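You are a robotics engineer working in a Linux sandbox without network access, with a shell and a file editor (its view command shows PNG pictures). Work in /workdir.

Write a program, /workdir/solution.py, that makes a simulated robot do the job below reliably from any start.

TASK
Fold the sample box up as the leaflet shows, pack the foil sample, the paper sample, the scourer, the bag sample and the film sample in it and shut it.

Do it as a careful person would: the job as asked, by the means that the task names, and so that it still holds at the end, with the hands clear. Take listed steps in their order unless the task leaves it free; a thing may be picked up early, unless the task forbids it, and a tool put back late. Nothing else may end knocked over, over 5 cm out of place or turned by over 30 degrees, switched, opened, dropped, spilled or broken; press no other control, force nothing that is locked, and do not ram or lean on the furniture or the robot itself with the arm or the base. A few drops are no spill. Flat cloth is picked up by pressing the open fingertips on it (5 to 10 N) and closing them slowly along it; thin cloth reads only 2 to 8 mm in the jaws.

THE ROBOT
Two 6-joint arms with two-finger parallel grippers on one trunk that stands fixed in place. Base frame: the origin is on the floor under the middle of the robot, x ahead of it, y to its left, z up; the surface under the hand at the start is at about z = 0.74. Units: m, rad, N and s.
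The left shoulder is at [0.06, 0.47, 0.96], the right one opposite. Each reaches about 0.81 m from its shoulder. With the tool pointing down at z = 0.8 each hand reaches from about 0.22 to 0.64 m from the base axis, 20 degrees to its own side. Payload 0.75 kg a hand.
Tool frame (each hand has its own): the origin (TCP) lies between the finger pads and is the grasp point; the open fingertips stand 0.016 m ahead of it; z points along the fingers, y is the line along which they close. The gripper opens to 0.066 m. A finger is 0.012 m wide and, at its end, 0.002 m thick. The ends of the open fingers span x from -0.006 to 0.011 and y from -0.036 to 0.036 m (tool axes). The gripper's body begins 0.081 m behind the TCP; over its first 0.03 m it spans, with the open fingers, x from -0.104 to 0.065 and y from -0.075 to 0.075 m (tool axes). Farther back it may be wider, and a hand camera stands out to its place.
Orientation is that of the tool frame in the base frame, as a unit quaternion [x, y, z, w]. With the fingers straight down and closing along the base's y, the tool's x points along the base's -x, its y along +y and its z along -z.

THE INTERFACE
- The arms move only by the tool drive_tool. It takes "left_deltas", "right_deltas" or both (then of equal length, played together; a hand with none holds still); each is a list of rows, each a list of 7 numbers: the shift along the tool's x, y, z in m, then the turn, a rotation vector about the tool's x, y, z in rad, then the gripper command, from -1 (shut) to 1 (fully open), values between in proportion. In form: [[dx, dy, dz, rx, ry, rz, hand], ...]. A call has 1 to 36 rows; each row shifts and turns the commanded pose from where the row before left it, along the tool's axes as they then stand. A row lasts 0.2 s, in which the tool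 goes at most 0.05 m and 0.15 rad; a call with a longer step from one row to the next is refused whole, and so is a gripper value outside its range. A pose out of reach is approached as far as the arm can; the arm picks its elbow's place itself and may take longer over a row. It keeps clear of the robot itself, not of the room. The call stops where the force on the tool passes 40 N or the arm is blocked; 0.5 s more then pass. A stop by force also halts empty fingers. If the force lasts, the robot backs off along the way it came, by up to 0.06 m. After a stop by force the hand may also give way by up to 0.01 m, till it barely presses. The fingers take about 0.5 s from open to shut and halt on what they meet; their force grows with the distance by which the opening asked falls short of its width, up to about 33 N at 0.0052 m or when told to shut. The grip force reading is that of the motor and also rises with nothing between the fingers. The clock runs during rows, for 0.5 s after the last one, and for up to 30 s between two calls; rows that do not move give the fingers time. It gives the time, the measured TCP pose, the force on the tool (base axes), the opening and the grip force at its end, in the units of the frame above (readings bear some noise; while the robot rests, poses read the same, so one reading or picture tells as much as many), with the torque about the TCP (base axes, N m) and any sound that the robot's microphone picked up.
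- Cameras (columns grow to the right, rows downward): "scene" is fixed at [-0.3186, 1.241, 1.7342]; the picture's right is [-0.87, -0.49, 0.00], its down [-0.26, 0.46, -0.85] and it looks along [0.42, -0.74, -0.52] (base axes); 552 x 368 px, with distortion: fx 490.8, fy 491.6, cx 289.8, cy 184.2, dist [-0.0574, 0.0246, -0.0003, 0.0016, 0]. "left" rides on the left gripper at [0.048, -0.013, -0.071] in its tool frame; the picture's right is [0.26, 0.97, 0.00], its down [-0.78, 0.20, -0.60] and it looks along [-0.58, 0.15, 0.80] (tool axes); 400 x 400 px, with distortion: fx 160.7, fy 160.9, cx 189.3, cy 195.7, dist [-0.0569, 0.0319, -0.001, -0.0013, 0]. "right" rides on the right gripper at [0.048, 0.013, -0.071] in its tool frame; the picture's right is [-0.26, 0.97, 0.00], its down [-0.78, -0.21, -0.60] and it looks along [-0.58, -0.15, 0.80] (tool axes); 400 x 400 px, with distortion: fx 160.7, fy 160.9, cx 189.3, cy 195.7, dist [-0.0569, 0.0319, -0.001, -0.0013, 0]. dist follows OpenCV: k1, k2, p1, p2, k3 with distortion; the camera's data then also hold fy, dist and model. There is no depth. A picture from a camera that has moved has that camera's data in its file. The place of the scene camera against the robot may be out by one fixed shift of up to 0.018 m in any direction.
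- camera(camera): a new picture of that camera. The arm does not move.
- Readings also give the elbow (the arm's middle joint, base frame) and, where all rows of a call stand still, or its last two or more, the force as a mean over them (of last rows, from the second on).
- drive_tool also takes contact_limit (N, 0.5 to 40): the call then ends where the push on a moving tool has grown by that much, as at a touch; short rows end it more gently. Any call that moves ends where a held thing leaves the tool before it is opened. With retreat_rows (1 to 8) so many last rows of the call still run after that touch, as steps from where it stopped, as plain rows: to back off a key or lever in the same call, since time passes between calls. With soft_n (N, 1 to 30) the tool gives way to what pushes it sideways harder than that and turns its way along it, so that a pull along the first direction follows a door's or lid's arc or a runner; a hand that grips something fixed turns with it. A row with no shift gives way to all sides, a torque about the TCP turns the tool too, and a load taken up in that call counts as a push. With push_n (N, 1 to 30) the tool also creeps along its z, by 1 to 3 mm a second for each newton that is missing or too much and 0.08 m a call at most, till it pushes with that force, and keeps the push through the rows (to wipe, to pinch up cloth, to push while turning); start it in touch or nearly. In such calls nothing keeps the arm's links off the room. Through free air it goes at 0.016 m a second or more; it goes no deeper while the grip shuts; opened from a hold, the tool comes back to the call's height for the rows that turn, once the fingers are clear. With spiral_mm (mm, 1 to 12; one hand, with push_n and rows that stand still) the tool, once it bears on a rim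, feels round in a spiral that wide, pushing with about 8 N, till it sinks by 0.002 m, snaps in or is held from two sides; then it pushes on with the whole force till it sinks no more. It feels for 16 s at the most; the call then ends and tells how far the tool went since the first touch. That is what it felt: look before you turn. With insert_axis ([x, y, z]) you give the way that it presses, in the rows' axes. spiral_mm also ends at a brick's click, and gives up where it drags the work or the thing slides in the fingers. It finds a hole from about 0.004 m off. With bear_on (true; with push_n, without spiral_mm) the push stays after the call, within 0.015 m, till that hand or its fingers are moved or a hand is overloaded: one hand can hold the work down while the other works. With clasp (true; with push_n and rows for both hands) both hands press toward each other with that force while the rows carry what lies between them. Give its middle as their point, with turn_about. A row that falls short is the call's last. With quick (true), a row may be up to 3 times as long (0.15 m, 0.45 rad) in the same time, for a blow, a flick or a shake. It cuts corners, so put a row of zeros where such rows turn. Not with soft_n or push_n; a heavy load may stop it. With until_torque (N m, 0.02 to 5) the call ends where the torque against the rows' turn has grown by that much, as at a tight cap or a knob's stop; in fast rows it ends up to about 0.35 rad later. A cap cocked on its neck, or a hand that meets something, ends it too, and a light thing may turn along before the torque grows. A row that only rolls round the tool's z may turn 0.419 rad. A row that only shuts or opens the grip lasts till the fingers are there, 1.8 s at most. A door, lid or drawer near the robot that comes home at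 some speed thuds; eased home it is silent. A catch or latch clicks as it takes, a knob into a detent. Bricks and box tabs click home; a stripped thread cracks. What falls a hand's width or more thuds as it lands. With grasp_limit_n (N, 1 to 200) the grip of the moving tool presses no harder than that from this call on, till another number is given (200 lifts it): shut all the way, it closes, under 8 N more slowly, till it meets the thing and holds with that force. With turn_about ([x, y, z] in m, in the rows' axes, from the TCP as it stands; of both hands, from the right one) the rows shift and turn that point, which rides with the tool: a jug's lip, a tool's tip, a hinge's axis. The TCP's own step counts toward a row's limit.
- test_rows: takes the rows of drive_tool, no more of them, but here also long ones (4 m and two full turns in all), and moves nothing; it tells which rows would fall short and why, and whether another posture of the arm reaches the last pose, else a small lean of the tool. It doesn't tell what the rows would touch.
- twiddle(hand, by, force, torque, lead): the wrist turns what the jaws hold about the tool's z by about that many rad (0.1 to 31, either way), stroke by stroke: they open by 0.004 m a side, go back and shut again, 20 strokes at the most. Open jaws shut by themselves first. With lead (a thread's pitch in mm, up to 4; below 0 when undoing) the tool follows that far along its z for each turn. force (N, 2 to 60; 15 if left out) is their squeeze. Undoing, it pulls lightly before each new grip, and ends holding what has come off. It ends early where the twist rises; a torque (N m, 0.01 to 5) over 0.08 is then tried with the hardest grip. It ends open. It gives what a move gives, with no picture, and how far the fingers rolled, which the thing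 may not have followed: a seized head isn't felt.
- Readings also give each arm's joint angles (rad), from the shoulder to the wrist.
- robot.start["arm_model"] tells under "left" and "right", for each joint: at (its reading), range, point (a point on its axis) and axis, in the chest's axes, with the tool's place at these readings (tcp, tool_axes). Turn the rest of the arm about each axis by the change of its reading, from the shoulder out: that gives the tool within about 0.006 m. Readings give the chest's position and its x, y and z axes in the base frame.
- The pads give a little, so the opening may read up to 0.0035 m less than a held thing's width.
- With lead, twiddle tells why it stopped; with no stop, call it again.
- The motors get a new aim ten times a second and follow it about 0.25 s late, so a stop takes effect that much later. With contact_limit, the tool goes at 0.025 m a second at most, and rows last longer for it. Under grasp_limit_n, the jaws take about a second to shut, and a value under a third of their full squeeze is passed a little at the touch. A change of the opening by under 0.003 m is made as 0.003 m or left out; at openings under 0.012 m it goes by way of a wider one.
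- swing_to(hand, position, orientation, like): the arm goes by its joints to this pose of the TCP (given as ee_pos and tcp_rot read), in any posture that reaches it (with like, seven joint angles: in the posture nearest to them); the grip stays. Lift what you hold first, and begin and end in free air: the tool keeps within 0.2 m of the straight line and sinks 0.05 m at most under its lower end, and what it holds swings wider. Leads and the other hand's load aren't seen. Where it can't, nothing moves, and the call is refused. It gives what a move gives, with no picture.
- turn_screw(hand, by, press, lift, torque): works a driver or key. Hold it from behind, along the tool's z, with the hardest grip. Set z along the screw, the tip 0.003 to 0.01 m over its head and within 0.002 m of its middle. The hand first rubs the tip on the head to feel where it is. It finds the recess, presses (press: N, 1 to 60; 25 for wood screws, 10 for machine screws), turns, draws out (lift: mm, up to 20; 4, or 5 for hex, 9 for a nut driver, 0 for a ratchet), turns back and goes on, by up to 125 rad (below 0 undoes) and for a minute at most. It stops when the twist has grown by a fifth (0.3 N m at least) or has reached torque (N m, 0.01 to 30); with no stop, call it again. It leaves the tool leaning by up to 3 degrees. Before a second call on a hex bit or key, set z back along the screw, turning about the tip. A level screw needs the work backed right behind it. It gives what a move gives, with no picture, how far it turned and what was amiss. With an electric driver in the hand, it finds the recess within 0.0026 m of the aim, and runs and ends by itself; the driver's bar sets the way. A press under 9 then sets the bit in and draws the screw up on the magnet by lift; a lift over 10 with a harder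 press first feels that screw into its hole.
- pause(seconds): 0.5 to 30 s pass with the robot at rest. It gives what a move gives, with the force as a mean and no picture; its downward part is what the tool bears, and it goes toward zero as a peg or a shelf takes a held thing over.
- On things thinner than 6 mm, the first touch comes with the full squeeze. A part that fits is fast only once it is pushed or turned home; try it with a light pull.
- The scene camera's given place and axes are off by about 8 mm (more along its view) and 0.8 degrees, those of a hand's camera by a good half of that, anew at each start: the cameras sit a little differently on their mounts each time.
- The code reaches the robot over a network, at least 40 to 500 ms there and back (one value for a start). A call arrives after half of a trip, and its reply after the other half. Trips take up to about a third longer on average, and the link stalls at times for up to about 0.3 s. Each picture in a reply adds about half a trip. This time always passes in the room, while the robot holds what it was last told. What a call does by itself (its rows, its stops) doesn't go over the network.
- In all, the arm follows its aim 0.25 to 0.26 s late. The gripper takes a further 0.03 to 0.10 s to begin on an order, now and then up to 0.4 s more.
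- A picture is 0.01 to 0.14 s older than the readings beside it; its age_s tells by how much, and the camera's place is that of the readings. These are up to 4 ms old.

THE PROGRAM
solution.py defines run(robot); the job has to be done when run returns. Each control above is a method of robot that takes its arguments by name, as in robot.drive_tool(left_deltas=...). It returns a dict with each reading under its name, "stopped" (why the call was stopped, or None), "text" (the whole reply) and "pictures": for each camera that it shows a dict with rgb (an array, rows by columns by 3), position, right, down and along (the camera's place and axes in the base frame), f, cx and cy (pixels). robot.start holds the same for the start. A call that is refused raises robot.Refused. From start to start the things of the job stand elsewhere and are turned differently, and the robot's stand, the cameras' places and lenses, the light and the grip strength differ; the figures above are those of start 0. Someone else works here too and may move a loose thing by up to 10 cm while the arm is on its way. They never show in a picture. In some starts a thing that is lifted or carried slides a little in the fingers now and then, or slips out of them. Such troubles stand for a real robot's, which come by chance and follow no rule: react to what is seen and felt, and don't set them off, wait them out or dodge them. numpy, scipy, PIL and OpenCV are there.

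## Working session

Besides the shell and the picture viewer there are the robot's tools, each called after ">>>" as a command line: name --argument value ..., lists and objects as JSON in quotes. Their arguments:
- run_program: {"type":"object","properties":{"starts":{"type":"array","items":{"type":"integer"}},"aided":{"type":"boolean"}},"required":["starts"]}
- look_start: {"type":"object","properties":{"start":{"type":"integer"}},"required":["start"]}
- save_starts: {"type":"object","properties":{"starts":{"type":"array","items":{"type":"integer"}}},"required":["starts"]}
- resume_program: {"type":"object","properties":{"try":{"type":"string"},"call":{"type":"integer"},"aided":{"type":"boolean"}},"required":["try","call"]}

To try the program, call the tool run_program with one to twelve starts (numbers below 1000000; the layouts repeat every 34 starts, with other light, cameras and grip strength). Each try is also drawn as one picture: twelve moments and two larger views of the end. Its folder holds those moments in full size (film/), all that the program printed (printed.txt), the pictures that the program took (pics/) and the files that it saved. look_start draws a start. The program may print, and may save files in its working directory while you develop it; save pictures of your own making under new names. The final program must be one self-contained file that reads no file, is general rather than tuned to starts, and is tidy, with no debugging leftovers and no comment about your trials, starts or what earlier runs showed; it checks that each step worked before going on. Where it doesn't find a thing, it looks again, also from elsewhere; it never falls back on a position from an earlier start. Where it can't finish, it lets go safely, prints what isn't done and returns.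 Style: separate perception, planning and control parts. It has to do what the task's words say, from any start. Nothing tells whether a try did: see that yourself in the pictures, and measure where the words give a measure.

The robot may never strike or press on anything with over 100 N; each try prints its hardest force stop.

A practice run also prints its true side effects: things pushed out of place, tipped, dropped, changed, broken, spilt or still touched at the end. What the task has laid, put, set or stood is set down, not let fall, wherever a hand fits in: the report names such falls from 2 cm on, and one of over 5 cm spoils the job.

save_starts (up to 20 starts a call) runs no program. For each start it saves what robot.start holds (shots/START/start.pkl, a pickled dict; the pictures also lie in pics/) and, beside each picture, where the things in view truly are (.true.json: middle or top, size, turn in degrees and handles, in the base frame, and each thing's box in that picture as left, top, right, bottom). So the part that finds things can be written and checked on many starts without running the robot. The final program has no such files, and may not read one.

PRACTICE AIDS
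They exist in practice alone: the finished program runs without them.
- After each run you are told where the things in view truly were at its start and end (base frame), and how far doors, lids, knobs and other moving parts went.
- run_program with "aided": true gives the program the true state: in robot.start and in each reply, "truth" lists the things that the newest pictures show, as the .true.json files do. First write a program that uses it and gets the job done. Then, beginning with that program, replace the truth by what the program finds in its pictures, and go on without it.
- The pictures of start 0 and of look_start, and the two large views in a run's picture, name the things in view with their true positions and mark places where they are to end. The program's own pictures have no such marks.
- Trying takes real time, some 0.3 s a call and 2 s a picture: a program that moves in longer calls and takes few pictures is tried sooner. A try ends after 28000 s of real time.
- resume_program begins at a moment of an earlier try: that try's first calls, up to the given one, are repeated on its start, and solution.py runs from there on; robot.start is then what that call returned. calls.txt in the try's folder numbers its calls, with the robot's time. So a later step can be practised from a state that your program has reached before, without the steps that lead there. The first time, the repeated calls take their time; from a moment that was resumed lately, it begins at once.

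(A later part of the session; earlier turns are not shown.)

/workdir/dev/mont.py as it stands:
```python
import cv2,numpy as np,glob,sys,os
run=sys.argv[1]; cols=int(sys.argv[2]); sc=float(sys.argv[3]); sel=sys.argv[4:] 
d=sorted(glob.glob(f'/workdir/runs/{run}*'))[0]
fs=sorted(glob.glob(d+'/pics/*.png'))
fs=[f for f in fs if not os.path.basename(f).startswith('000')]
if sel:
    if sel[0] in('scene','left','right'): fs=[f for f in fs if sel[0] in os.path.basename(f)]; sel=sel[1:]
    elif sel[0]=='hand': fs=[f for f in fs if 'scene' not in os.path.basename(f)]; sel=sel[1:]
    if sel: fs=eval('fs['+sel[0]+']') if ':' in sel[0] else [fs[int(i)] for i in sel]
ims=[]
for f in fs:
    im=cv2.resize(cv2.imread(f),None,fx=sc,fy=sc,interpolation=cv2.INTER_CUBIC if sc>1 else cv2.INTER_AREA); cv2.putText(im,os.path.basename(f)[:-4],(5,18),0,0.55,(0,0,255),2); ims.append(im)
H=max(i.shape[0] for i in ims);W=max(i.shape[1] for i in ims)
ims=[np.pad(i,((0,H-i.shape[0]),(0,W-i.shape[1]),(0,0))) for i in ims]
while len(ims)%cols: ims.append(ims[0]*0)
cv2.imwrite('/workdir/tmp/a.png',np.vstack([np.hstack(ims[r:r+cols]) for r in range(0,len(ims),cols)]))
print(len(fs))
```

```bash
cd /workdir && cat $(ls -d runs/* | tail -1)/out.txt
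```

```text
b20 lim6 gap0 bias0:  0.3/2.5 g65.6/0 |  0.2/2.0 g62.1/5 |  3.5/2.4 g61.8/4 a4.2 |  5.3/2.4 g61.8/4 a6.3 |  8.3/2.1 g61.6/4 a10.4 [-3. -8.]
b20 lim4 gap0 bias0:  0.9/3.1 g65.3/0 |  0.7/2.7 g61.0/4 |  3.1/2.6 g61.0/3 a4.2 |  5.1/2.5 g60.8/3 a6.7 |  6.9/2.7 g45.4/1 a0.4 [-2. -6.]
b20 lim6 gap52 bias0:  0.3/2.6 g65.6/0 |  1.3/2.5 g59.7/6 |  3.7/2.3 g59.1/4 a3.6 |  5.9/2.9 g59.1/4 a5.7 |  9.1/3.3 g57.2/0 a0.2 [ 6. -9.]
b20 lim6 gap0 bias8:  0.6/3.0 g65.3/0 |  0.6/2.8 g59.7/5 |  4.8/3.4 g57.5/8 a4.3 |  6.2/3.2 g57.5/7 a6.1 |  9.1/3.4 g57.2/6 a9.6 [-3. -7.]
b20 lim3 gap0 bias4:  1.1/3.5 g65.6/0 |  1.2/2.8 g58.9/7 |  4.5/3.2 g54.5/9 a4.9 |  4.7/2.8 g42.1/2 a1.2 [-2. -6.]
b20 lim9 gap0 bias4:  1.0/3.3 g65.1/0 |  1.6/3.3 g61.6/8 |  4.2/3.0 g60.8/8 a5.2 |  6.2/3.0 g60.5/9 a7.9 |  8.7/2.7 g60.2/7 a10.0 [-3. -6.]
b3 lim6 gap0 bias0: -0.4/2.7 g65.6/0 | -0.4/2.3 g63.5/7 |  2.3/2.4 g62.9/6 a3.8 |  4.0/2.1 g62.9/6 a6.2 |  7.0/2.4 g62.6/5 a9.6 [-0. -1.]
b3 lim4 gap0 bias0: -0.4/2.8 g65.1/0 |  0.1/2.8 g59.7/3 |  2.0/1.9 g59.7/2 a4.1 |  5.2/2.8 g56.2/6 a6.5 |  7.3/2.6 g55.9/5 a9.4 [-3. -1.]
b3 lim6 gap52 bias0: -0.7/2.4 g64.8/0 | -0.1/2.3 g59.7/7 |  2.7/2.6 g59.4/7 a4.0 |  5.4/3.2 g59.4/7 a6.5 |  7.7/2.6 g59.1/6 a10.1 [-2. -2.]
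b3 lim6 gap0 bias8: -0.4/2.6 g65.3/0 |  0.4/2.8 g61.8/7 |  2.7/2.3 g61.0/4 a3.9 |  4.8/2.4 g61.0/3 a6.4 |  7.7/2.3 g58.9/6 a9.6 [ 3. -4.]
STOP None ["left hand out of reach, approached as far as the arm can: row 1 (row 1: the arm would meet the robot's body; short by 0.01 m and 0.017 rad)"]
b15 lim6 gap0 bias0: -0.3/2.1 g65.9/0 |  0.6/3.0 g59.7/4 |  1.3/1.8 g59.1/11 a1.6 |  3.8/2.6 g59.1/6 a3.5 |  6.3/2.3 g59.1/6 a6.4 [1. 2.]
STOP None ["left hand out of reach, approached as far as the arm can: row 1 (row 1: the arm would meet the robot's body; short by 0.011 m and 0.035 rad)"]
b15 lim4 gap0 bias0:  0.3/2.9 g65.9/0 | -0.1/2.6 g61.3/2 |  1.1/1.7 g58.6/3 a1.6 |  3.8/2.8 g58.6/3 a3.1 |  5.8/2.4 g58.6/2 a5.4 [1. 2.]
b15 lim6 gap52 bias0: -0.5/1.9 g65.9/0 | -0.1/2.2 g60.8/7 |  1.7/2.5 g60.8/6 a1.7 |  3.8/2.6 g60.8/7 a3.9 |  6.6/2.5 g60.2/6 a6.6 [-1. -0.]
b15 lim6 gap0 bias8: -0.4/2.5 g65.9/0 | -0.2/2.3 g64.3/6 |  1.7/2.5 g61.0/5 a1.9 |  3.6/1.9 g60.5/6 a4.3 |  5.6/1.7 g60.5/6 a6.8 [1. 1.]
b15 lim3 gap0 bias4:  0.0/2.6 g65.9/0 |  0.4/2.7 g59.7/3 |  1.1/1.8 g59.4/3 a1.6 |  3.4/2.0 g59.1/3 a3.9 |  6.1/2.4 g59.1/2 a5.8 [1. 1.]
b15 lim9 gap0 bias4: -0.5/2.0 g65.9/0 | -0.3/2.0 g61.8/8 |  1.8/2.4 g61.8/8 a2.1 |  4.0/2.6 g61.8/9 a4.2 |  6.5/2.0 g61.3/7 a7.3 [ 2. -1.]
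```

```bash
cd /workdir; ls; ls dev tmp runs; cat mk.sh rep.sh; cat dev/base.py
```

```text
dev
mk.sh
pics
rep.sh
runs
shots
solution.py
start0
tmp
dev:
base.py
bundle.py
bundle2.py
e.py
flat.py
h1.py
lib0.py
mont.py
rect.py
tmpl.py

runs:
003_start8
004_start8
005_start5
005_start8
006_start8
007_start5
007_start8
008_start8
009_start8
010_start8
011_start8
012_start8
013_start8
014_start8
015_start8
016_start8
017_start8
018_start8
019_start8
020_start8
021_start8

tmp:
a.png
cal5.pkl
cal8.pkl
geo.py
left.png
m0.png
m1.png
m2.png
right.png
scene.png
t.py
t2.py
t3.py
cat dev/base.py dev/h1.py dev/e.py > solution.py
d=$(ls -d /workdir/runs/* | tail -1); cat $d/out.txt; python3 /workdir/dev/mont.py $(basename $d) ${1:-4} ${2:-1} $3 $4 $5 $6 $7 $8 $9
import numpy as np, cv2, pickle, time
from scipy.spatial.transform import Rotation as Rot
from scipy.ndimage import map_coordinates
np.set_printoptions(precision=3,suppress=True,linewidth=200)
TABLE=0.74
def rot(axis,deg):
    a=np.radians(deg); c,s=np.cos(a),np.sin(a)
    if axis=='x': return np.array([[1,0,0],[0,c,-s],[0,s,c]])
    if axis=='y': return np.array([[c,0,s],[0,1,0],[-s,0,c]])
    return np.array([[c,-s,0],[s,c,0],[0,0,1.]])
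def expm(w): return cv2.Rodrigues(np.asarray(w,float))[0]
def logm(R): return Rot.from_matrix(R).as_rotvec()
def frame(R=None,p=(0,0,0)):
    T=np.eye(4); T[:3,3]=p
    if R is not None: T[:3,:3]=R
    return T
def inv(T): return frame(T[:3,:3].T,-T[:3,:3].T@T[:3,3])
def apply(T,P): return np.asarray(P)@T[:3,:3].T+T[:3,3]
DOWN=np.diag([-1.,1,-1])
SIGN={'left':-1,'right':1}
SHOULDER={'left':np.array([0.06,0.47,0.96]),'right':np.array([0.06,-0.47,0.96])}
UPPER=np.array([0.05955,0,0.3]); FORE=0.3; HAND=0.1998
LIM=np.array([[-3.054,3.054],[-1.815,1.2217],[0.035,3.106],[-3.054,3.054],[-1.8326,2.199],[-3.054,3.054]])
def _ry(a): c,s=np.cos(a),np.sin(a); return np.array([[c,0,s],[0,1,0],[-s,0,c]])
def _rz(a): c,s=np.cos(a),np.sin(a); return np.array([[c,-s,0],[s,c,0],[0,0,1.]])
def chain(h,q):
    s=SIGN[h]; R1=_rz(s*q[0]); p0=SHOULDER[h]
    p1=p0+R1@_ry(q[1])@UPPER; R3=R1@_ry(q[1]+q[2]); p2=p1+FORE*R3[:,2]
    R4=R3@_rz(s*q[3]); R=R4@_ry(q[4])@_rz(s*q[5])
    axes=np.array([s*R1[:,2],R1[:,1],R1[:,1],s*R3[:,2],R4[:,1],s*R[:,2]])
    return frame(R,p2+HAND*R[:,2]),np.array([p0,p0,p1,p2,p2,p2]),axes
def fk(h,q): return chain(h,q)[0]
def jac(h,q):
    T,P,A=chain(h,q); return np.vstack([np.cross(A,T[:3,3]-P).T,A.T])
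def ik(h,T,near=None):
    s=SIGN[h]; w=T[:3,3]-HAND*T[:3,2]-SHOULDER[h]; d=np.linalg.norm(w); u=np.linalg.norm(UPPER)
    if d>u+FORE-1e-4: return None
    az=np.arctan2(w[1],w[0]); off=np.arctan2(UPPER[0],UPPER[2])
    bend=np.arccos(np.clip((d*d-u*u-FORE**2)/(2*u*FORE),-1,1))
    a1=np.arctan2(np.hypot(w[0],w[1]),w[2])-np.arctan2(FORE*np.sin(bend),u+FORE*np.cos(bend))
    M=(_rz(az)@_ry(a1+bend)).T@T[:3,:3]
    sols=[]
    for k in (1,-1):
        q=np.array([s*az,a1-off,bend+off,s*np.arctan2(k*M[1,2],k*M[0,2]),k*np.arccos(np.clip(M[2,2],-1,1)),s*np.arctan2(k*M[2,1],-k*M[2,0])])
        sols.append(q)
    if near is None: return sols[0]
    return min(sols,key=lambda q:np.abs(q-near).max())
def margin(q): return -1 if q is None else min((q-LIM[:,0]).min(),(LIM[:,1]-q).min())
def pose(r,h): return frame(Rot.from_quat(r[h+'_tcp_rot']).as_matrix(),r[h+'_ee_pos'])
def joints(r,h): return np.delete(np.array(r[h+'_joint angles']),2)
def rows_to(T0,T1,g,n):
    R=T0[:3,:3]; w=logm(R.T@T1[:3,:3])/n; d=(T1[:3,3]-T0[:3,3])/n; out=[]
    for i in range(n):
        out.append([float(v) for v in np.r_[R.T@d,w,g]]); R=R@expm(w)
    return out
def nrows(T0,T1,step=0.04,turn=0.13):
    return int(max(1,np.ceil(np.linalg.norm(T1[:3,3]-T0[:3,3])/step),np.ceil(np.linalg.norm(logm(T0[:3,:3].T@T1[:3,:3]))/turn)))
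def cam_frame(c):
    R=np.array([c['right'],c['down'],c['along']],float).T; U,_,V=np.linalg.svd(R); return frame(U@V,c['position'])
def project(c,q):
    z=np.maximum(q[...,2],1e-3); x=np.clip(q[...,0]/z,-2,2);y=np.clip(q[...,1]/z,-2,2)
    k1,k2,p1,p2,k3=c['dist']; r2=x*x+y*y; s=1+k1*r2+k2*r2*r2+k3*r2**3
    return np.stack([c['f']*(x*s+2*p1*x*y+p2*(r2+2*x*x))+c['cx'],c['fy']*(y*s+p1*(r2+2*y*y)+2*p2*x*y)+c['cy']],-1)
```

```bash
cd /workdir; cat dev/h1.py; cat dev/e.py
```

```text
CAL8={'left':np.r_[np.radians([0.8,-0.1,0,-3.5,1.6,-4.9,.1,0,0]),.0055,-.0031,-.003,np.radians([.4,-.1,-.2]),.0047,-.0059,-.0014],
 'right':np.r_[np.radians([1.2,0,-.6,-4,-2.3,-3.4,.7,0,0]),.0027,-.0001,.0023,np.radians([-.4,.3,.1]),-.0104,.0017,-.0002]}
def mount(h):
    s=-SIGN[h]; return cam_frame(dict(right=[.2563*s,.9666,0],down=[-.7763,.2052*s,-.596],along=[-.576,.1528*s,.803],position=[.0477,-.0126*s,-.0712]))
def aim(az,lean,spin=0,side=0):
    """fingers point toward azimuth az, leaning lean deg from straight down; spin about the fingers"""
    return rot('z',az)@rot('x',side)@rot('y',-lean)@DOWN@rot('z',spin)
KP=np.array([50,265,227,10,37,10.])
def grav(h,q):
    T,P,A=chain(h,q)
    pts=[(0.5*(P[1]+P[2]),0.8,1),(0.5*(P[2]+P[3]),0.9,2),(P[3]+0.07*T[:3,2],0.8,4)]
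    return np.array([sum(np.cross(p-P[j],[0,0,-9.8*m])@A[j] for p,m,k in pts if k>=j or k==4) for j in range(6)])
def lead(h,q,z):
    G=grav(h,q)
    bias=np.array([0,-5.5-2.4*G[1],-4.7,-20*G[3],-1.2-12*G[4],0]); fr=np.array([2.8,7.5+1.6*G[1],7.5,2.8,4.4,2.8])
    return (bias+z*fr)/1000
def interp(T0,T1,t): return frame(T0[:3,:3]@expm(t*logm(T0[:3,:3].T@T1[:3,:3])),T0[:3,3]*(1-t)+T1[:3,3]*t)
class H:
    def __init__(s,robot,cal=CAL8):
        s.robot=robot; s.r=robot.start; s.cal=cal; s.cmd={h:pose(s.r,h) for h in SIGN}; s.g={h:1 if s.r[h+'_finger_gap']>0.06 else -1 for h in SIGN}; s.log=[]; s.T={}; s.note(s.r); s.out=open('out.txt','w'); s.goal={h:s.true(h) for h in SIGN}
        s.z={h:np.zeros(6) for h in SIGN}; s.qd={h:s.q(h) for h in SIGN}; s.F={h:np.zeros(3) for h in SIGN}; s.trim={h:np.zeros(6) for h in SIGN}; s.n0=0
    def restore(s,run,n):
        L=pickle.load(open('/workdir/runs/%s/log.pkl'%run,'rb')); e=[e for e in L if e[4]==n][0]
        s.cmd,s.g,s.goal,s.z,s.qd,s.F,s.trim,T=e[3]; s.T={**T,**s.T}; s.n0=n; s.r=[x for x in L if x[4]<=n and 'time' in x[2]][-1][2]
    def p(s,*a): print(*a,file=s.out,flush=True)
    def note(s,r):
        for t in r.get('truth',[]): s.T[t['name'].replace('sample box ','')]=t
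        s.fresh=[t['name'].replace('sample box ','') for t in r.get('truth',[])]
    def base(s,h):
        x=s.cal[h]; S=frame(p=SHOULDER[h]); return S@frame(expm(x[12:15]),x[15:18])@inv(S)
    def q(s,h): return joints(s.r,h)
    def true(s,h): return s.base(h)@fk(h,s.q(h)+s.cal[h][:6])
    def motor(s,h,T,near):
        q=ik(h,inv(s.base(h))@T,near)
        if q is None or margin(q-s.cal[h][:6])<0.01: raise Exception('unreachable %s %s %s'%(h,T[:3,3],q))
        return q-s.cal[h][:6]
    def call(s,name,**k):
        import copy
        r=getattr(s.robot,name)(**k); s.note(r)
        if 'time' in r: s.r=r
        s.log.append((name,k,r,copy.deepcopy((s.cmd,s.g,s.goal,s.z,s.qd,s.F,s.trim,s.T)),s.n0+len(s.log)+1)); return r
    def cam(s,*hs):
        for h in hs: s.call('camera',camera=h)
    def swing(s,h,T,like=None):
        q=s.motor(h,T,like); C=fk(h,q); s.z[h]=np.sign(q-s.q(h)); s.cmd[h]=C; s.goal[h]=T; s.qd[h]=q; s.F[h]=np.zeros(3); s.trim[h]=np.zeros(6)
        return s.call('swing_to',hand=h,position=C[:3,3].tolist(),orientation=Rot.from_matrix(C[:3,:3]).as_quat().tolist(),like=np.insert(q,2,0).tolist())
    def move(s,left=None,right=None,gl=None,gr=None,fl=None,fr=None,step=0.028,turn=0.1,wait=0,**kw):
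        W={h:(w if isinstance(w,list) else [w]) for h,w in (('left',left),('right',right)) if w is not None}
        for h,g,f in (('left',gl,fl),('right',gr,fr)):
            if g is not None: s.g[h]=g
            if f is not None: s.F[h]=np.array(f,float)
            if (g is not None or f is not None) and h not in W: W[h]=[s.goal[h]]
        path={h:[] for h in W}
        for i in range(max(len(w) for w in W.values())):
            C={h:W[h][min(i,len(W[h])-1)] for h in W}; n=max(nrows(s.goal[h],C[h],step,turn) for h in W)
            for h in W: path[h]+=[interp(s.goal[h],C[h],(k+1)/n) for k in range(n)]; s.goal[h]=C[h]
        cs={h:[] for h in W}
        for h in W:
            for k,T in enumerate(path[h]):
                q=s.motor(h,T,s.qd[h]); s.z[h]=np.clip(s.z[h]+(q-s.qd[h])/0.0015,-1,1)
                for qq in ([s.qd[h],q] if k==0 else [q]):
                    cs[h].append(fk(h,qq+lead(h,qq,s.z[h])+s.trim[h]+jac(h,qq)[:3].T@s.F[h]/KP))
                s.qd[h]=q
        rows={h:[] for h in W}
        for k in range(len(cs[list(W)[0]])):
            n=max(nrows(s.cmd[h],cs[h][k],0.048,0.145) for h in W)
            for h in W: rows[h]+=rows_to(s.cmd[h],cs[h][k],s.g[h],n); s.cmd[h]=cs[h][k]
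        for h in W: rows[h]+=[[0]*6+[s.g[h]]]*wait
        N=len(rows[list(W)[0]])
        for i in range(0,N,36):
            r=s.call('drive_tool',**{h+'_deltas':rows[h][i:i+36] for h in W},**kw)
            if r['stopped'] or 'out of reach' in r['text']:
                s.p('STOP',r['stopped'],[l for l in r['text'].split('\n') if 'reach' in l])
                for h in W: s.cmd[h]=pose(r,h); s.qd[h]=s.q(h); s.goal[h]=s.true(h)
                break
        return r
    def settle(s,*hs,tol=0.0012,n=3):
        for i in range(n):
            bad=[h for h in hs if np.linalg.norm((s.true(h)-s.goal[h])[:3,3])>tol]
            if not bad: break
            for h in bad: s.trim[h]+=0.8*(s.qd[h]-s.q(h)); s.qd[h]=s.q(h)
            s.move(**{h:s.goal[h] for h in bad})
    def box(s):
        b=s.T['sample box']; return frame(rot('z',(b['yaw']+360)%360-180),[*b['centre'][:2],TABLE])
    def show(s,tag,B,hands=SIGN,parts=(),y=0):
        t=''; f=lambda v,d=0:'('+' '.join('%.*f'%(d,x) for x in v)+')'
        for h in hands:
            T=s.true(h); t+=' %s tip%s err%s F%s g%.0f'%(h[0],f(apply(inv(B)@T,[0.0,y,0.016])*1000),f(B[:3,:3].T@(T-s.goal[h])[:3,3]*1000),f(B[:3,:3].T@s.r[h+'_ft_force']),s.r[h+'_finger_gap']*1000)
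        b=s.T['sample box']; ab=lambda n:''.join(w[0] for w in n.split())+('d' if n=='lid' else '')
        s.p('#%d %s t%.0f'%(s.n0+len(s.log),tag,s.r['time']),t,'box',f(apply(inv(B),b['centre'])*1000),b['yaw'],b['tilt'],' '.join('%s=%.0f%s'%(ab(n),s.T[n]['now'],'' if n in s.fresh else '?') for n in parts if n in s.T),*[l for l in s.r['text'].split('\n') if 'sound' in l or 'heard' in l])
def run(robot):
    s=H(robot)
    try: exp(s)
    finally: pickle.dump(s.log,open('log.pkl','wb'))
def tip(B,p,R,y=0,x=0.0):
    R=B[:3,:3]@R; return frame(R,apply(B,np.array(p)/1000)-R@[x,y,0.016])
def straddle(B,out,p,phi,beta,gap,flip,ref='in'):
    """p=(outward,along,z) mm of the inner ('in') or outer finger's lowest tip corner; phi raises the outer finger; beta leans about the closing axis"""
    L=B@frame(rot('z',out)); y=np.array([flip,0,0.]); z=np.array([0,0,-1.]); R0=np.array([np.cross(y,z),y,z]).T
    R=rot('y',-phi)@rot('x',beta)@R0
    xc=0.0085 if R[2,0]<-0.02 else (-0.0005 if R[2,0]>0.02 else 0.004)
    return tip(L,p,R,(-1 if ref=='in' else 1)*flip*(gap+1)/2000,xc)
def G(gap): return float(np.clip(gap/33-1,-1,1))

def path(s,h,items,F=None,wait=0,**kw):
    """items: (pose,gap mm) one per row"""
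    if F is not None: s.F[h]=np.array(F,float)
    rows=[]
    for k,(T,gap) in enumerate(items):
        q=s.motor(h,T,s.qd[h]); s.z[h]=np.clip(s.z[h]+(q-s.qd[h])/0.0015,-1,1)
        C=fk(h,q+lead(h,q,s.z[h])+s.trim[h]+jac(h,q)[:3].T@s.F[h]/KP); s.qd[h]=q; s.goal[h]=T; s.g[h]=G(gap)
        rows+=rows_to(s.cmd[h],C,s.g[h],nrows(s.cmd[h],C,0.048,0.145)); s.cmd[h]=C
    rows+=[[0]*6+[s.g[h]]]*wait
    for i in range(0,len(rows),36):
        r=s.call('drive_tool',**{h+'_deltas':rows[i:i+36]},**kw)
        if r['stopped'] or 'out of reach' in r['text']:
            s.p('STOP',r['stopped'],[l for l in r['text'].split('\n') if 'reach' in l]); s.cmd[h]=pose(r,h); s.qd[h]=s.q(h); s.goal[h]=s.true(h); break
    return r
H.path=path

def land(s,h,P,zs,gap=66):
    for i,z in enumerate(zs):
        s.move(**{h:P(z)},step=0.025 if i==0 else 0.006)
        if i<len(zs)-1: s.trim[h]+=0.8*(s.qd[h]-s.q(h)); s.qd[h]=s.q(h)
def hold(s,h,p,az,lean,spin=0,F=14,swing=False):
    B=s.box(); R=aim(az,lean,spin); P=lambda z: tip(B,[p[0],p[1],z],R,0,0.0085 if R[2,0]<0 else -0.0005)
    s.g[h]=1
    if swing: s.swing(h,P(90))
    else: s.move(**{h:P(90)})
    s.move(**{h:P(3)},step=0.025); s.path(h,[(P(3),66)],[0,0,-F]); return P
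def unhold(s,h,z=0.09):
    T=s.true(h); s.path(h,[(s.goal[h],66)],[0,0,0]); s.move(**{h:frame(p=[0,0,z])@s.goal[h]})
def rep(s,B,t,h,*parts):
    b=s.T['sample box']; s.p('#%d'%(s.n0+len(s.log)),t,'g%.1f/%.0f'%(s.r[h+'_finger_gap']*1000,s.r[h+'_grasp_force']),[s.T[p]['now'] if p in s.fresh else None for p in parts],np.round(apply(inv(B),b['centre'])*1000),b['yaw'],b['tilt'],*[l for l in s.r['text'].split('\n') if 'sound' in l or 'heard' in l])
def crimp(s,h,out,hinge,w,along,beta,flip,part,clear=4,top=36,end=155,parts=()):
    B=s.box(); a=67-clear-w; press=[0,0,-12]; s.trim[h]*=0
    def P(a,z,phi,gap): return straddle(B,out,[hinge-a,along,z],phi,beta,gap,flip)
    def Q(u,z,phi=-3): return straddle(B,out,[hinge+u,along,z],phi,beta,66,flip,'out')
    r=lambda t: rep(s,B,part+' '+t,h,part,*parts)
    s.g[h]=1; s.swing(h,P(a,90,-1.7,66)); land(s,h,lambda z:P(a,z,-1.7,66),(30,12,3)); s.cam(h)
    s.path(h,[(P(a,3,-1.7,66),66)],press)
    D=lambda phi:a*np.cos(np.radians(phi))+np.sqrt(w*w-(a*np.sin(np.radians(phi)))**2)-1
    s.path(h,[(P(a,3,-1.7,D(0)),0)],wait=4,grasp_limit_n=7); r('shut')
    s.path(h,[(P(a,3,p,D(p)),0) for p in np.linspace(2,top,7)]); r('S1')
    s.path(h,[(P(a,6,top,D(top)),0)],[0,0,0])
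    s.path(h,[(P(a-2,8,top,66),66)]*2+[(Q(*v),66) for v in ((w*.9+4,30,24),(w+4,20,12),(w+5,10,3),(w+4,4,-3))]); r('back')
    k=w/55; arc=[(44,13),(30,22),(10,32),(-5,36)]+[(-40*np.cos(np.radians(180-t))-2,40*np.sin(np.radians(t))+3) for t in np.linspace(115,end,4)]
    s.move(**{h:[Q(u*k,z*k) for u,z in arc[:4]]},step=0.01); r('up')
    s.move(**{h:[Q(u*k,z*k) for u,z in arc[4:]]},step=0.01); r('over'); s.cam(h)
    s.move(**{h:[Q(-15*k,42*k),Q(12,50),Q(20,90)]},step=0.02); r('off')
def exp(s):
    s.cam("scene"); hold(s,"left",(0,20),-90,15,0,F=10,swing=True); s.move(left=frame(p=[-0.045,0.0,0])@s.goal["left"],step=0.01); s.goal["left"]=s.true("left"); s.qd["left"]=s.q("left"); unhold(s,"left")
    s.swing('left',frame(aim(0,10,0),[0.40,0.30,1.0]))
    def zz(h,sg):
        T=s.true(h); g=s.r[h+'_finger_gap']/2
        return '%4.1f/%.1f'%tuple(min((apply(T,[a,b*g,.016])[2]-.74)*1000 for a in (-.0005,.0085)) for b in (sg,-sg))+' g%.1f/%.0f'%(g*2000,s.r[h+'_grasp_force'])
    def lift(h,out,hinge,w,along,beta,flip,part,phi0,lim,gap,bias,press=13,clear=4,first=False):
        B=s.box(); a=67-clear-w; s.trim[h]*=0
        def P(z,phi,gap): return straddle(B,out,[hinge-a,along,z],phi,beta,gap,flip)
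        s.g[h]=1
        if first: s.swing(h,P(70,phi0,66)); s.cam(h)
        land(s,h,lambda z:P(z,phi0,66),(22,11,3))
        s.path(h,[(P(3,phi0,66),66)],[0,0,-press]); t='b%d lim%d gap%d bias%d: '%(beta,lim,gap,bias)+zz(h,flip)
        s.path(h,[(P(3,phi0,62),gap)],wait=4,grasp_limit_n=lim); t+=' | '+zz(h,flip)
        for p in (0,2,5):
            s.path(h,[(P(3,p-1,62-bias),gap),(P(3,p,62-bias),gap)]); t+=' | '+zz(h,flip)+' a%.1f'%s.T[part]['now']
            if s.r[h+'_finger_gap']<0.054: break
        else: s.path(h,[(P(3,p,62),gap) for p in (2,-2)])
        s.path(h,[(P(4,-2,66),66),(P(20,-2,66),66),(P(45,-2,66),66)],[0,0,0])
        s.p(t,np.round(apply(inv(B),s.box()[:3,3])[:2]*1000))
    sets=[(-3,6,0,0),(-3,4,0,0),(-3,6,52,0),(-3,6,0,8),(-3,3,0,4),(-3,9,0,4)]
    for i,p in enumerate(sets): lift('right',0,104.4,48.3,-245,20,1,'left lid wing',*p,first=i==0)
    for i,p in enumerate(sets[:4]): lift('right',0,104.4,48.3,-245,3,1,'left lid wing',*p)
    s.move(right=frame(p=[-.05,-.05,.15])@s.goal['right'])
    for i,p in enumerate(sets): lift('left',180,109,55.4,-55,15,1,'right side',-1.8,*p[1:],first=i==0,clear=3.5)
```

View /workdir/start0/pics/000_scene.png

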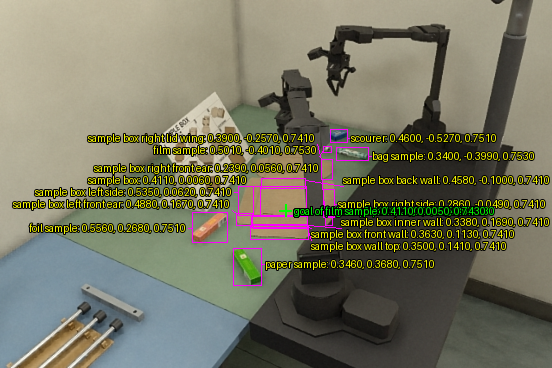

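```bash
cd /workdir; cat runs/021_start8/out.txt; ls runs/021_start8 runs/021_start8/film pics; cat dev/mont.py; cat shots/8/pics/000_scene.true.json | head -c 3500
```

```text
b20 lim6 gap0 bias0:  0.3/2.5 g65.6/0 |  0.2/2.0 g62.1/5 |  3.5/2.4 g61.8/4 a4.2 |  5.3/2.4 g61.8/4 a6.3 |  8.3/2.1 g61.6/4 a10.4 [-3. -8.]
b20 lim4 gap0 bias0:  0.9/3.1 g65.3/0 |  0.7/2.7 g61.0/4 |  3.1/2.6 g61.0/3 a4.2 |  5.1/2.5 g60.8/3 a6.7 |  6.9/2.7 g45.4/1 a0.4 [-2. -6.]
b20 lim6 gap52 bias0:  0.3/2.6 g65.6/0 |  1.3/2.5 g59.7/6 |  3.7/2.3 g59.1/4 a3.6 |  5.9/2.9 g59.1/4 a5.7 |  9.1/3.3 g57.2/0 a0.2 [ 6. -9.]
b20 lim6 gap0 bias8:  0.6/3.0 g65.3/0 |  0.6/2.8 g59.7/5 |  4.8/3.4 g57.5/8 a4.3 |  6.2/3.2 g57.5/7 a6.1 |  9.1/3.4 g57.2/6 a9.6 [-3. -7.]
b20 lim3 gap0 bias4:  1.1/3.5 g65.6/0 |  1.2/2.8 g58.9/7 |  4.5/3.2 g54.5/9 a4.9 |  4.7/2.8 g42.1/2 a1.2 [-2. -6.]
b20 lim9 gap0 bias4:  1.0/3.3 g65.1/0 |  1.6/3.3 g61.6/8 |  4.2/3.0 g60.8/8 a5.2 |  6.2/3.0 g60.5/9 a7.9 |  8.7/2.7 g60.2/7 a10.0 [-3. -6.]
b3 lim6 gap0 bias0: -0.4/2.7 g65.6/0 | -0.4/2.3 g63.5/7 |  2.3/2.4 g62.9/6 a3.8 |  4.0/2.1 g62.9/6 a6.2 |  7.0/2.4 g62.6/5 a9.6 [-0. -1.]
b3 lim4 gap0 bias0: -0.4/2.8 g65.1/0 |  0.1/2.8 g59.7/3 |  2.0/1.9 g59.7/2 a4.1 |  5.2/2.8 g56.2/6 a6.5 |  7.3/2.6 g55.9/5 a9.4 [-3. -1.]
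b3 lim6 gap52 bias0: -0.7/2.4 g64.8/0 | -0.1/2.3 g59.7/7 |  2.7/2.6 g59.4/7 a4.0 |  5.4/3.2 g59.4/7 a6.5 |  7.7/2.6 g59.1/6 a10.1 [-2. -2.]
b3 lim6 gap0 bias8: -0.4/2.6 g65.3/0 |  0.4/2.8 g61.8/7 |  2.7/2.3 g61.0/4 a3.9 |  4.8/2.4 g61.0/3 a6.4 |  7.7/2.3 g58.9/6 a9.6 [ 3. -4.]
STOP None ["left hand out of reach, approached as far as the arm can: row 1 (row 1: the arm would meet the robot's body; short by 0.01 m and 0.017 rad)"]
b15 lim6 gap0 bias0: -0.3/2.1 g65.9/0 |  0.6/3.0 g59.7/4 |  1.3/1.8 g59.1/11 a1.6 |  3.8/2.6 g59.1/6 a3.5 |  6.3/2.3 g59.1/6 a6.4 [1. 2.]
STOP None ["left hand out of reach, approached as far as the arm can: row 1 (row 1: the arm would meet the robot's body; short by 0.011 m and 0.035 rad)"]
b15 lim4 gap0 bias0:  0.3/2.9 g65.9/0 | -0.1/2.6 g61.3/2 |  1.1/1.7 g58.6/3 a1.6 |  3.8/2.8 g58.6/3 a3.1 |  5.8/2.4 g58.6/2 a5.4 [1. 2.]
b15 lim6 gap52 bias0: -0.5/1.9 g65.9/0 | -0.1/2.2 g60.8/7 |  1.7/2.5 g60.8/6 a1.7 |  3.8/2.6 g60.8/7 a3.9 |  6.6/2.5 g60.2/6 a6.6 [-1. -0.]
b15 lim6 gap0 bias8: -0.4/2.5 g65.9/0 | -0.2/2.3 g64.3/6 |  1.7/2.5 g61.0/5 a1.9 |  3.6/1.9 g60.5/6 a4.3 |  5.6/1.7 g60.5/6 a6.8 [1. 1.]
b15 lim3 gap0 bias4:  0.0/2.6 g65.9/0 |  0.4/2.7 g59.7/3 |  1.1/1.8 g59.4/3 a1.6 |  3.4/2.0 g59.1/3 a3.9 |  6.1/2.4 g59.1/2 a5.8 [1. 1.]
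b15 lim9 gap0 bias4: -0.5/2.0 g65.9/0 | -0.3/2.0 g61.8/8 |  1.8/2.4 g61.8/8 a2.1 |  4.0/2.6 g61.8/9 a4.2 |  6.5/2.0 g61.3/7 a7.3 [ 2. -1.]
pics:

runs/021_start8:
calls.txt
film
film.png
log.pkl
out.txt
pics
printed.txt
solution.py

runs/021_start8/film:
00_0s.png
01_12s.png
02_29s.png
03_47s.png
04_64s.png
05_80s.png
06_101s.png
07_121s.png
08_144s.png
09_169s.png
10_199s.png
11_228s.png
import cv2,numpy as np,glob,sys,os
run=sys.argv[1]; cols=int(sys.argv[2]); sc=float(sys.argv[3]); sel=sys.argv[4:] 
d=sorted(glob.glob(f'/workdir/runs/{run}*'))[0]
fs=sorted(glob.glob(d+'/pics/*.png'))
fs=[f for f in fs if not os.path.basename(f).startswith('000')]
if sel:
    if sel[0] in('scene','left','right'): fs=[f for f in fs if sel[0] in os.path.basename(f)]; sel=sel[1:]
    elif sel[0]=='hand': fs=[f for f in fs if 'scene' not in os.path.basename(f)]; sel=sel[1:]
    if sel: fs=eval('fs['+sel[0]+']') if ':' in sel[0] else [fs[int(i)] for i in sel]
ims=[]
for f in fs:
    im=cv2.resize(cv2.imread(f),None,fx=sc,fy=sc,interpolation=cv2.INTER_CUBIC if sc>1 else cv2.INTER_AREA); cv2.putText(im,os.path.basename(f)[:-4],(5,18),0,0.55,(0,0,255),2); ims.append(im)
H=max(i.shape[0] for i in ims);W=max(i.shape[1] for i in ims)
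ims=[np.pad(i,((0,H-i.shape[0]),(0,W-i.shape[1]),(0,0))) for i in ims]
while len(ims)%cols: ims.append(ims[0]*0)
cv2.imwrite('/workdir/tmp/a.png',np.vstack([np.hstack(ims[r:r+cols]) for r in range(0,len(ims),cols)]))
print(len(fs))
{"time_s": 0.0, "things": [{"name": "sample box", "centre": [0.435, 0.021, 0.741], "size": [0.218, 0.178, 0.003], "yaw": -179.0, "tilt": 0, "foot_top_z": [0.74, 0.743], "box": [265, 180, 334, 221]}, {"name": "foil sample", "centre": [0.352, 0.297, 0.751], "size": [0.14, 0.034, 0.022], "yaw": -5.0, "tilt": 0, "foot_top_z": [0.74, 0.762], "box": [305, 266, 356, 285]}, {"name": "sample box inside", "top": [0.435, 0.019, 0.743], "size": [0.191, 0.141], "yaw": -179.0}, {"name": "paper sample", "centre": [0.37, 0.386, 0.751], "size": [0.14, 0.034, 0.022], "yaw": -163.0, "tilt": 0, "foot_top_z": [0.74, 0.762], "box": [299, 292, 353, 323]}, {"name": "scourer", "centre": [0.618, -0.522, 0.751], "size": [0.07, 0.042, 0.022], "yaw": 153.0, "tilt": 0, "foot_top_z": [0.74, 0.762], "box": [247, 97, 265, 110]}, {"name": "bag sample", "centre": [0.338, -0.469, 0.753], "size": [0.135, 0.026, 0.026], "yaw": 20.0, "tilt": 75, "foot_top_z": [0.737, 0.769], "box": [304, 104, 334, 116]}, {"name": "film sample", "centre": [0.549, -0.414, 0.753], "size": [0.135, 0.026, 0.026], "yaw": 32.0, "tilt": 90, "foot_top_z": [0.74, 0.766], "box": [256, 110, 285, 125]}, {"name": "sample box lid flap", "centre": [0.439, -0.315, 0.741], "handles": [[0.439, -0.331, 0.741]], "moves": "turns", "axis": [-1.0, -0.01, 0.0], "pivot": [0.438, -0.292, 0.741], "now": 0.0, "shut_open": [90.0, 0.0], "box": [272, 131, 321, 138]}, {"name": "sample box lid", "centre": [0.437, -0.208, 0.741], "moves": "turns", "axis": [-1.0, -0.01, 0.0], "pivot": [0.436, -0.124, 0.741], "now": 0.0, "shut_open":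 [90.0, 0.0], "box": [269, 138, 326, 168]}, {"name": "sample box left lid wing", "centre": [0.563, -0.21, 0.741], "handles": [[0.581, -0.223, 0.741]], "moves": "turns", "axis": [0.01, -1.0, 0.0], "pivot": [0.542, -0.207, 0.741], "now": 0.0, "shut_open": [90.0, 0.0], "box": [257, 139, 271, 167]}, {"name": "sample box right lid wing", "centre": [0.311, -0.213, 0.741], "handles": [[0.294, -0.226, 0.741]], "moves": "turns", "axis": [-0.01, 1.0, 0.0], "pivot": [0.333, -0.209, 0.741], "now": 0.0, "shut_open": [90.0, 0.0], "box": [322, 139, 336, 167]}, {"name": "sample box right side", "centre": [0.298, 0.019, 0.741], "moves": "turns", "axis": [-0.01, 1.0, 0.0], "pivot": [0.326, 0.019, 0.741], "now": 0.0, "shut_open": [90.0, 0.0], "box": [328, 180, 350, 221]}, {"name": "sample box right front ear", "centre": [0.297, 0.134, 0.741], "handles": [[0.301, 0.157, 0.741]], "moves": "turns", "axis": [1.0, 0.01, 0.0], "pivot": [0.297, 0.105, 0.741], "now": -0.0, "shut_open": [90.0, 0.0], "box": [335, 220, 351, 237]}, {"name": "sample box back wall", "centre": [0.436, -0.096, 0.741], "moves": "turns", "axis": [-1.0, -0.01, 0.0], "pivot": [0.436, -0.069, 0.741], "now": -0.0, "shut_open": [90.0, 0.0], "box": [267, 168, 328, 180]}, {"name": "sample box front wall", "centre": [0.433, 0.137, 0.741], "moves": "turns", "axis": [1.0, 0.01, 0.0], "pivot": [0.434, 0.11, 0.741], "now": -0.0, "shut_open": [90.0, 0.0], "box": [264, 221, 335, 237]}, {"name": "sample box right back ear", "centre": [0.3, -0.096, 0.741], "handles": [[0.304, -0.119, 0.741]], "moves": "turns", "axis": [-1.0, -0.01, 0.0], "pivot": [0.299, -0.067, 0.741], "now": 0.0, "shut_open": [90.0, 0.0], "box": [328, 168, 343, 181]}]}
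```

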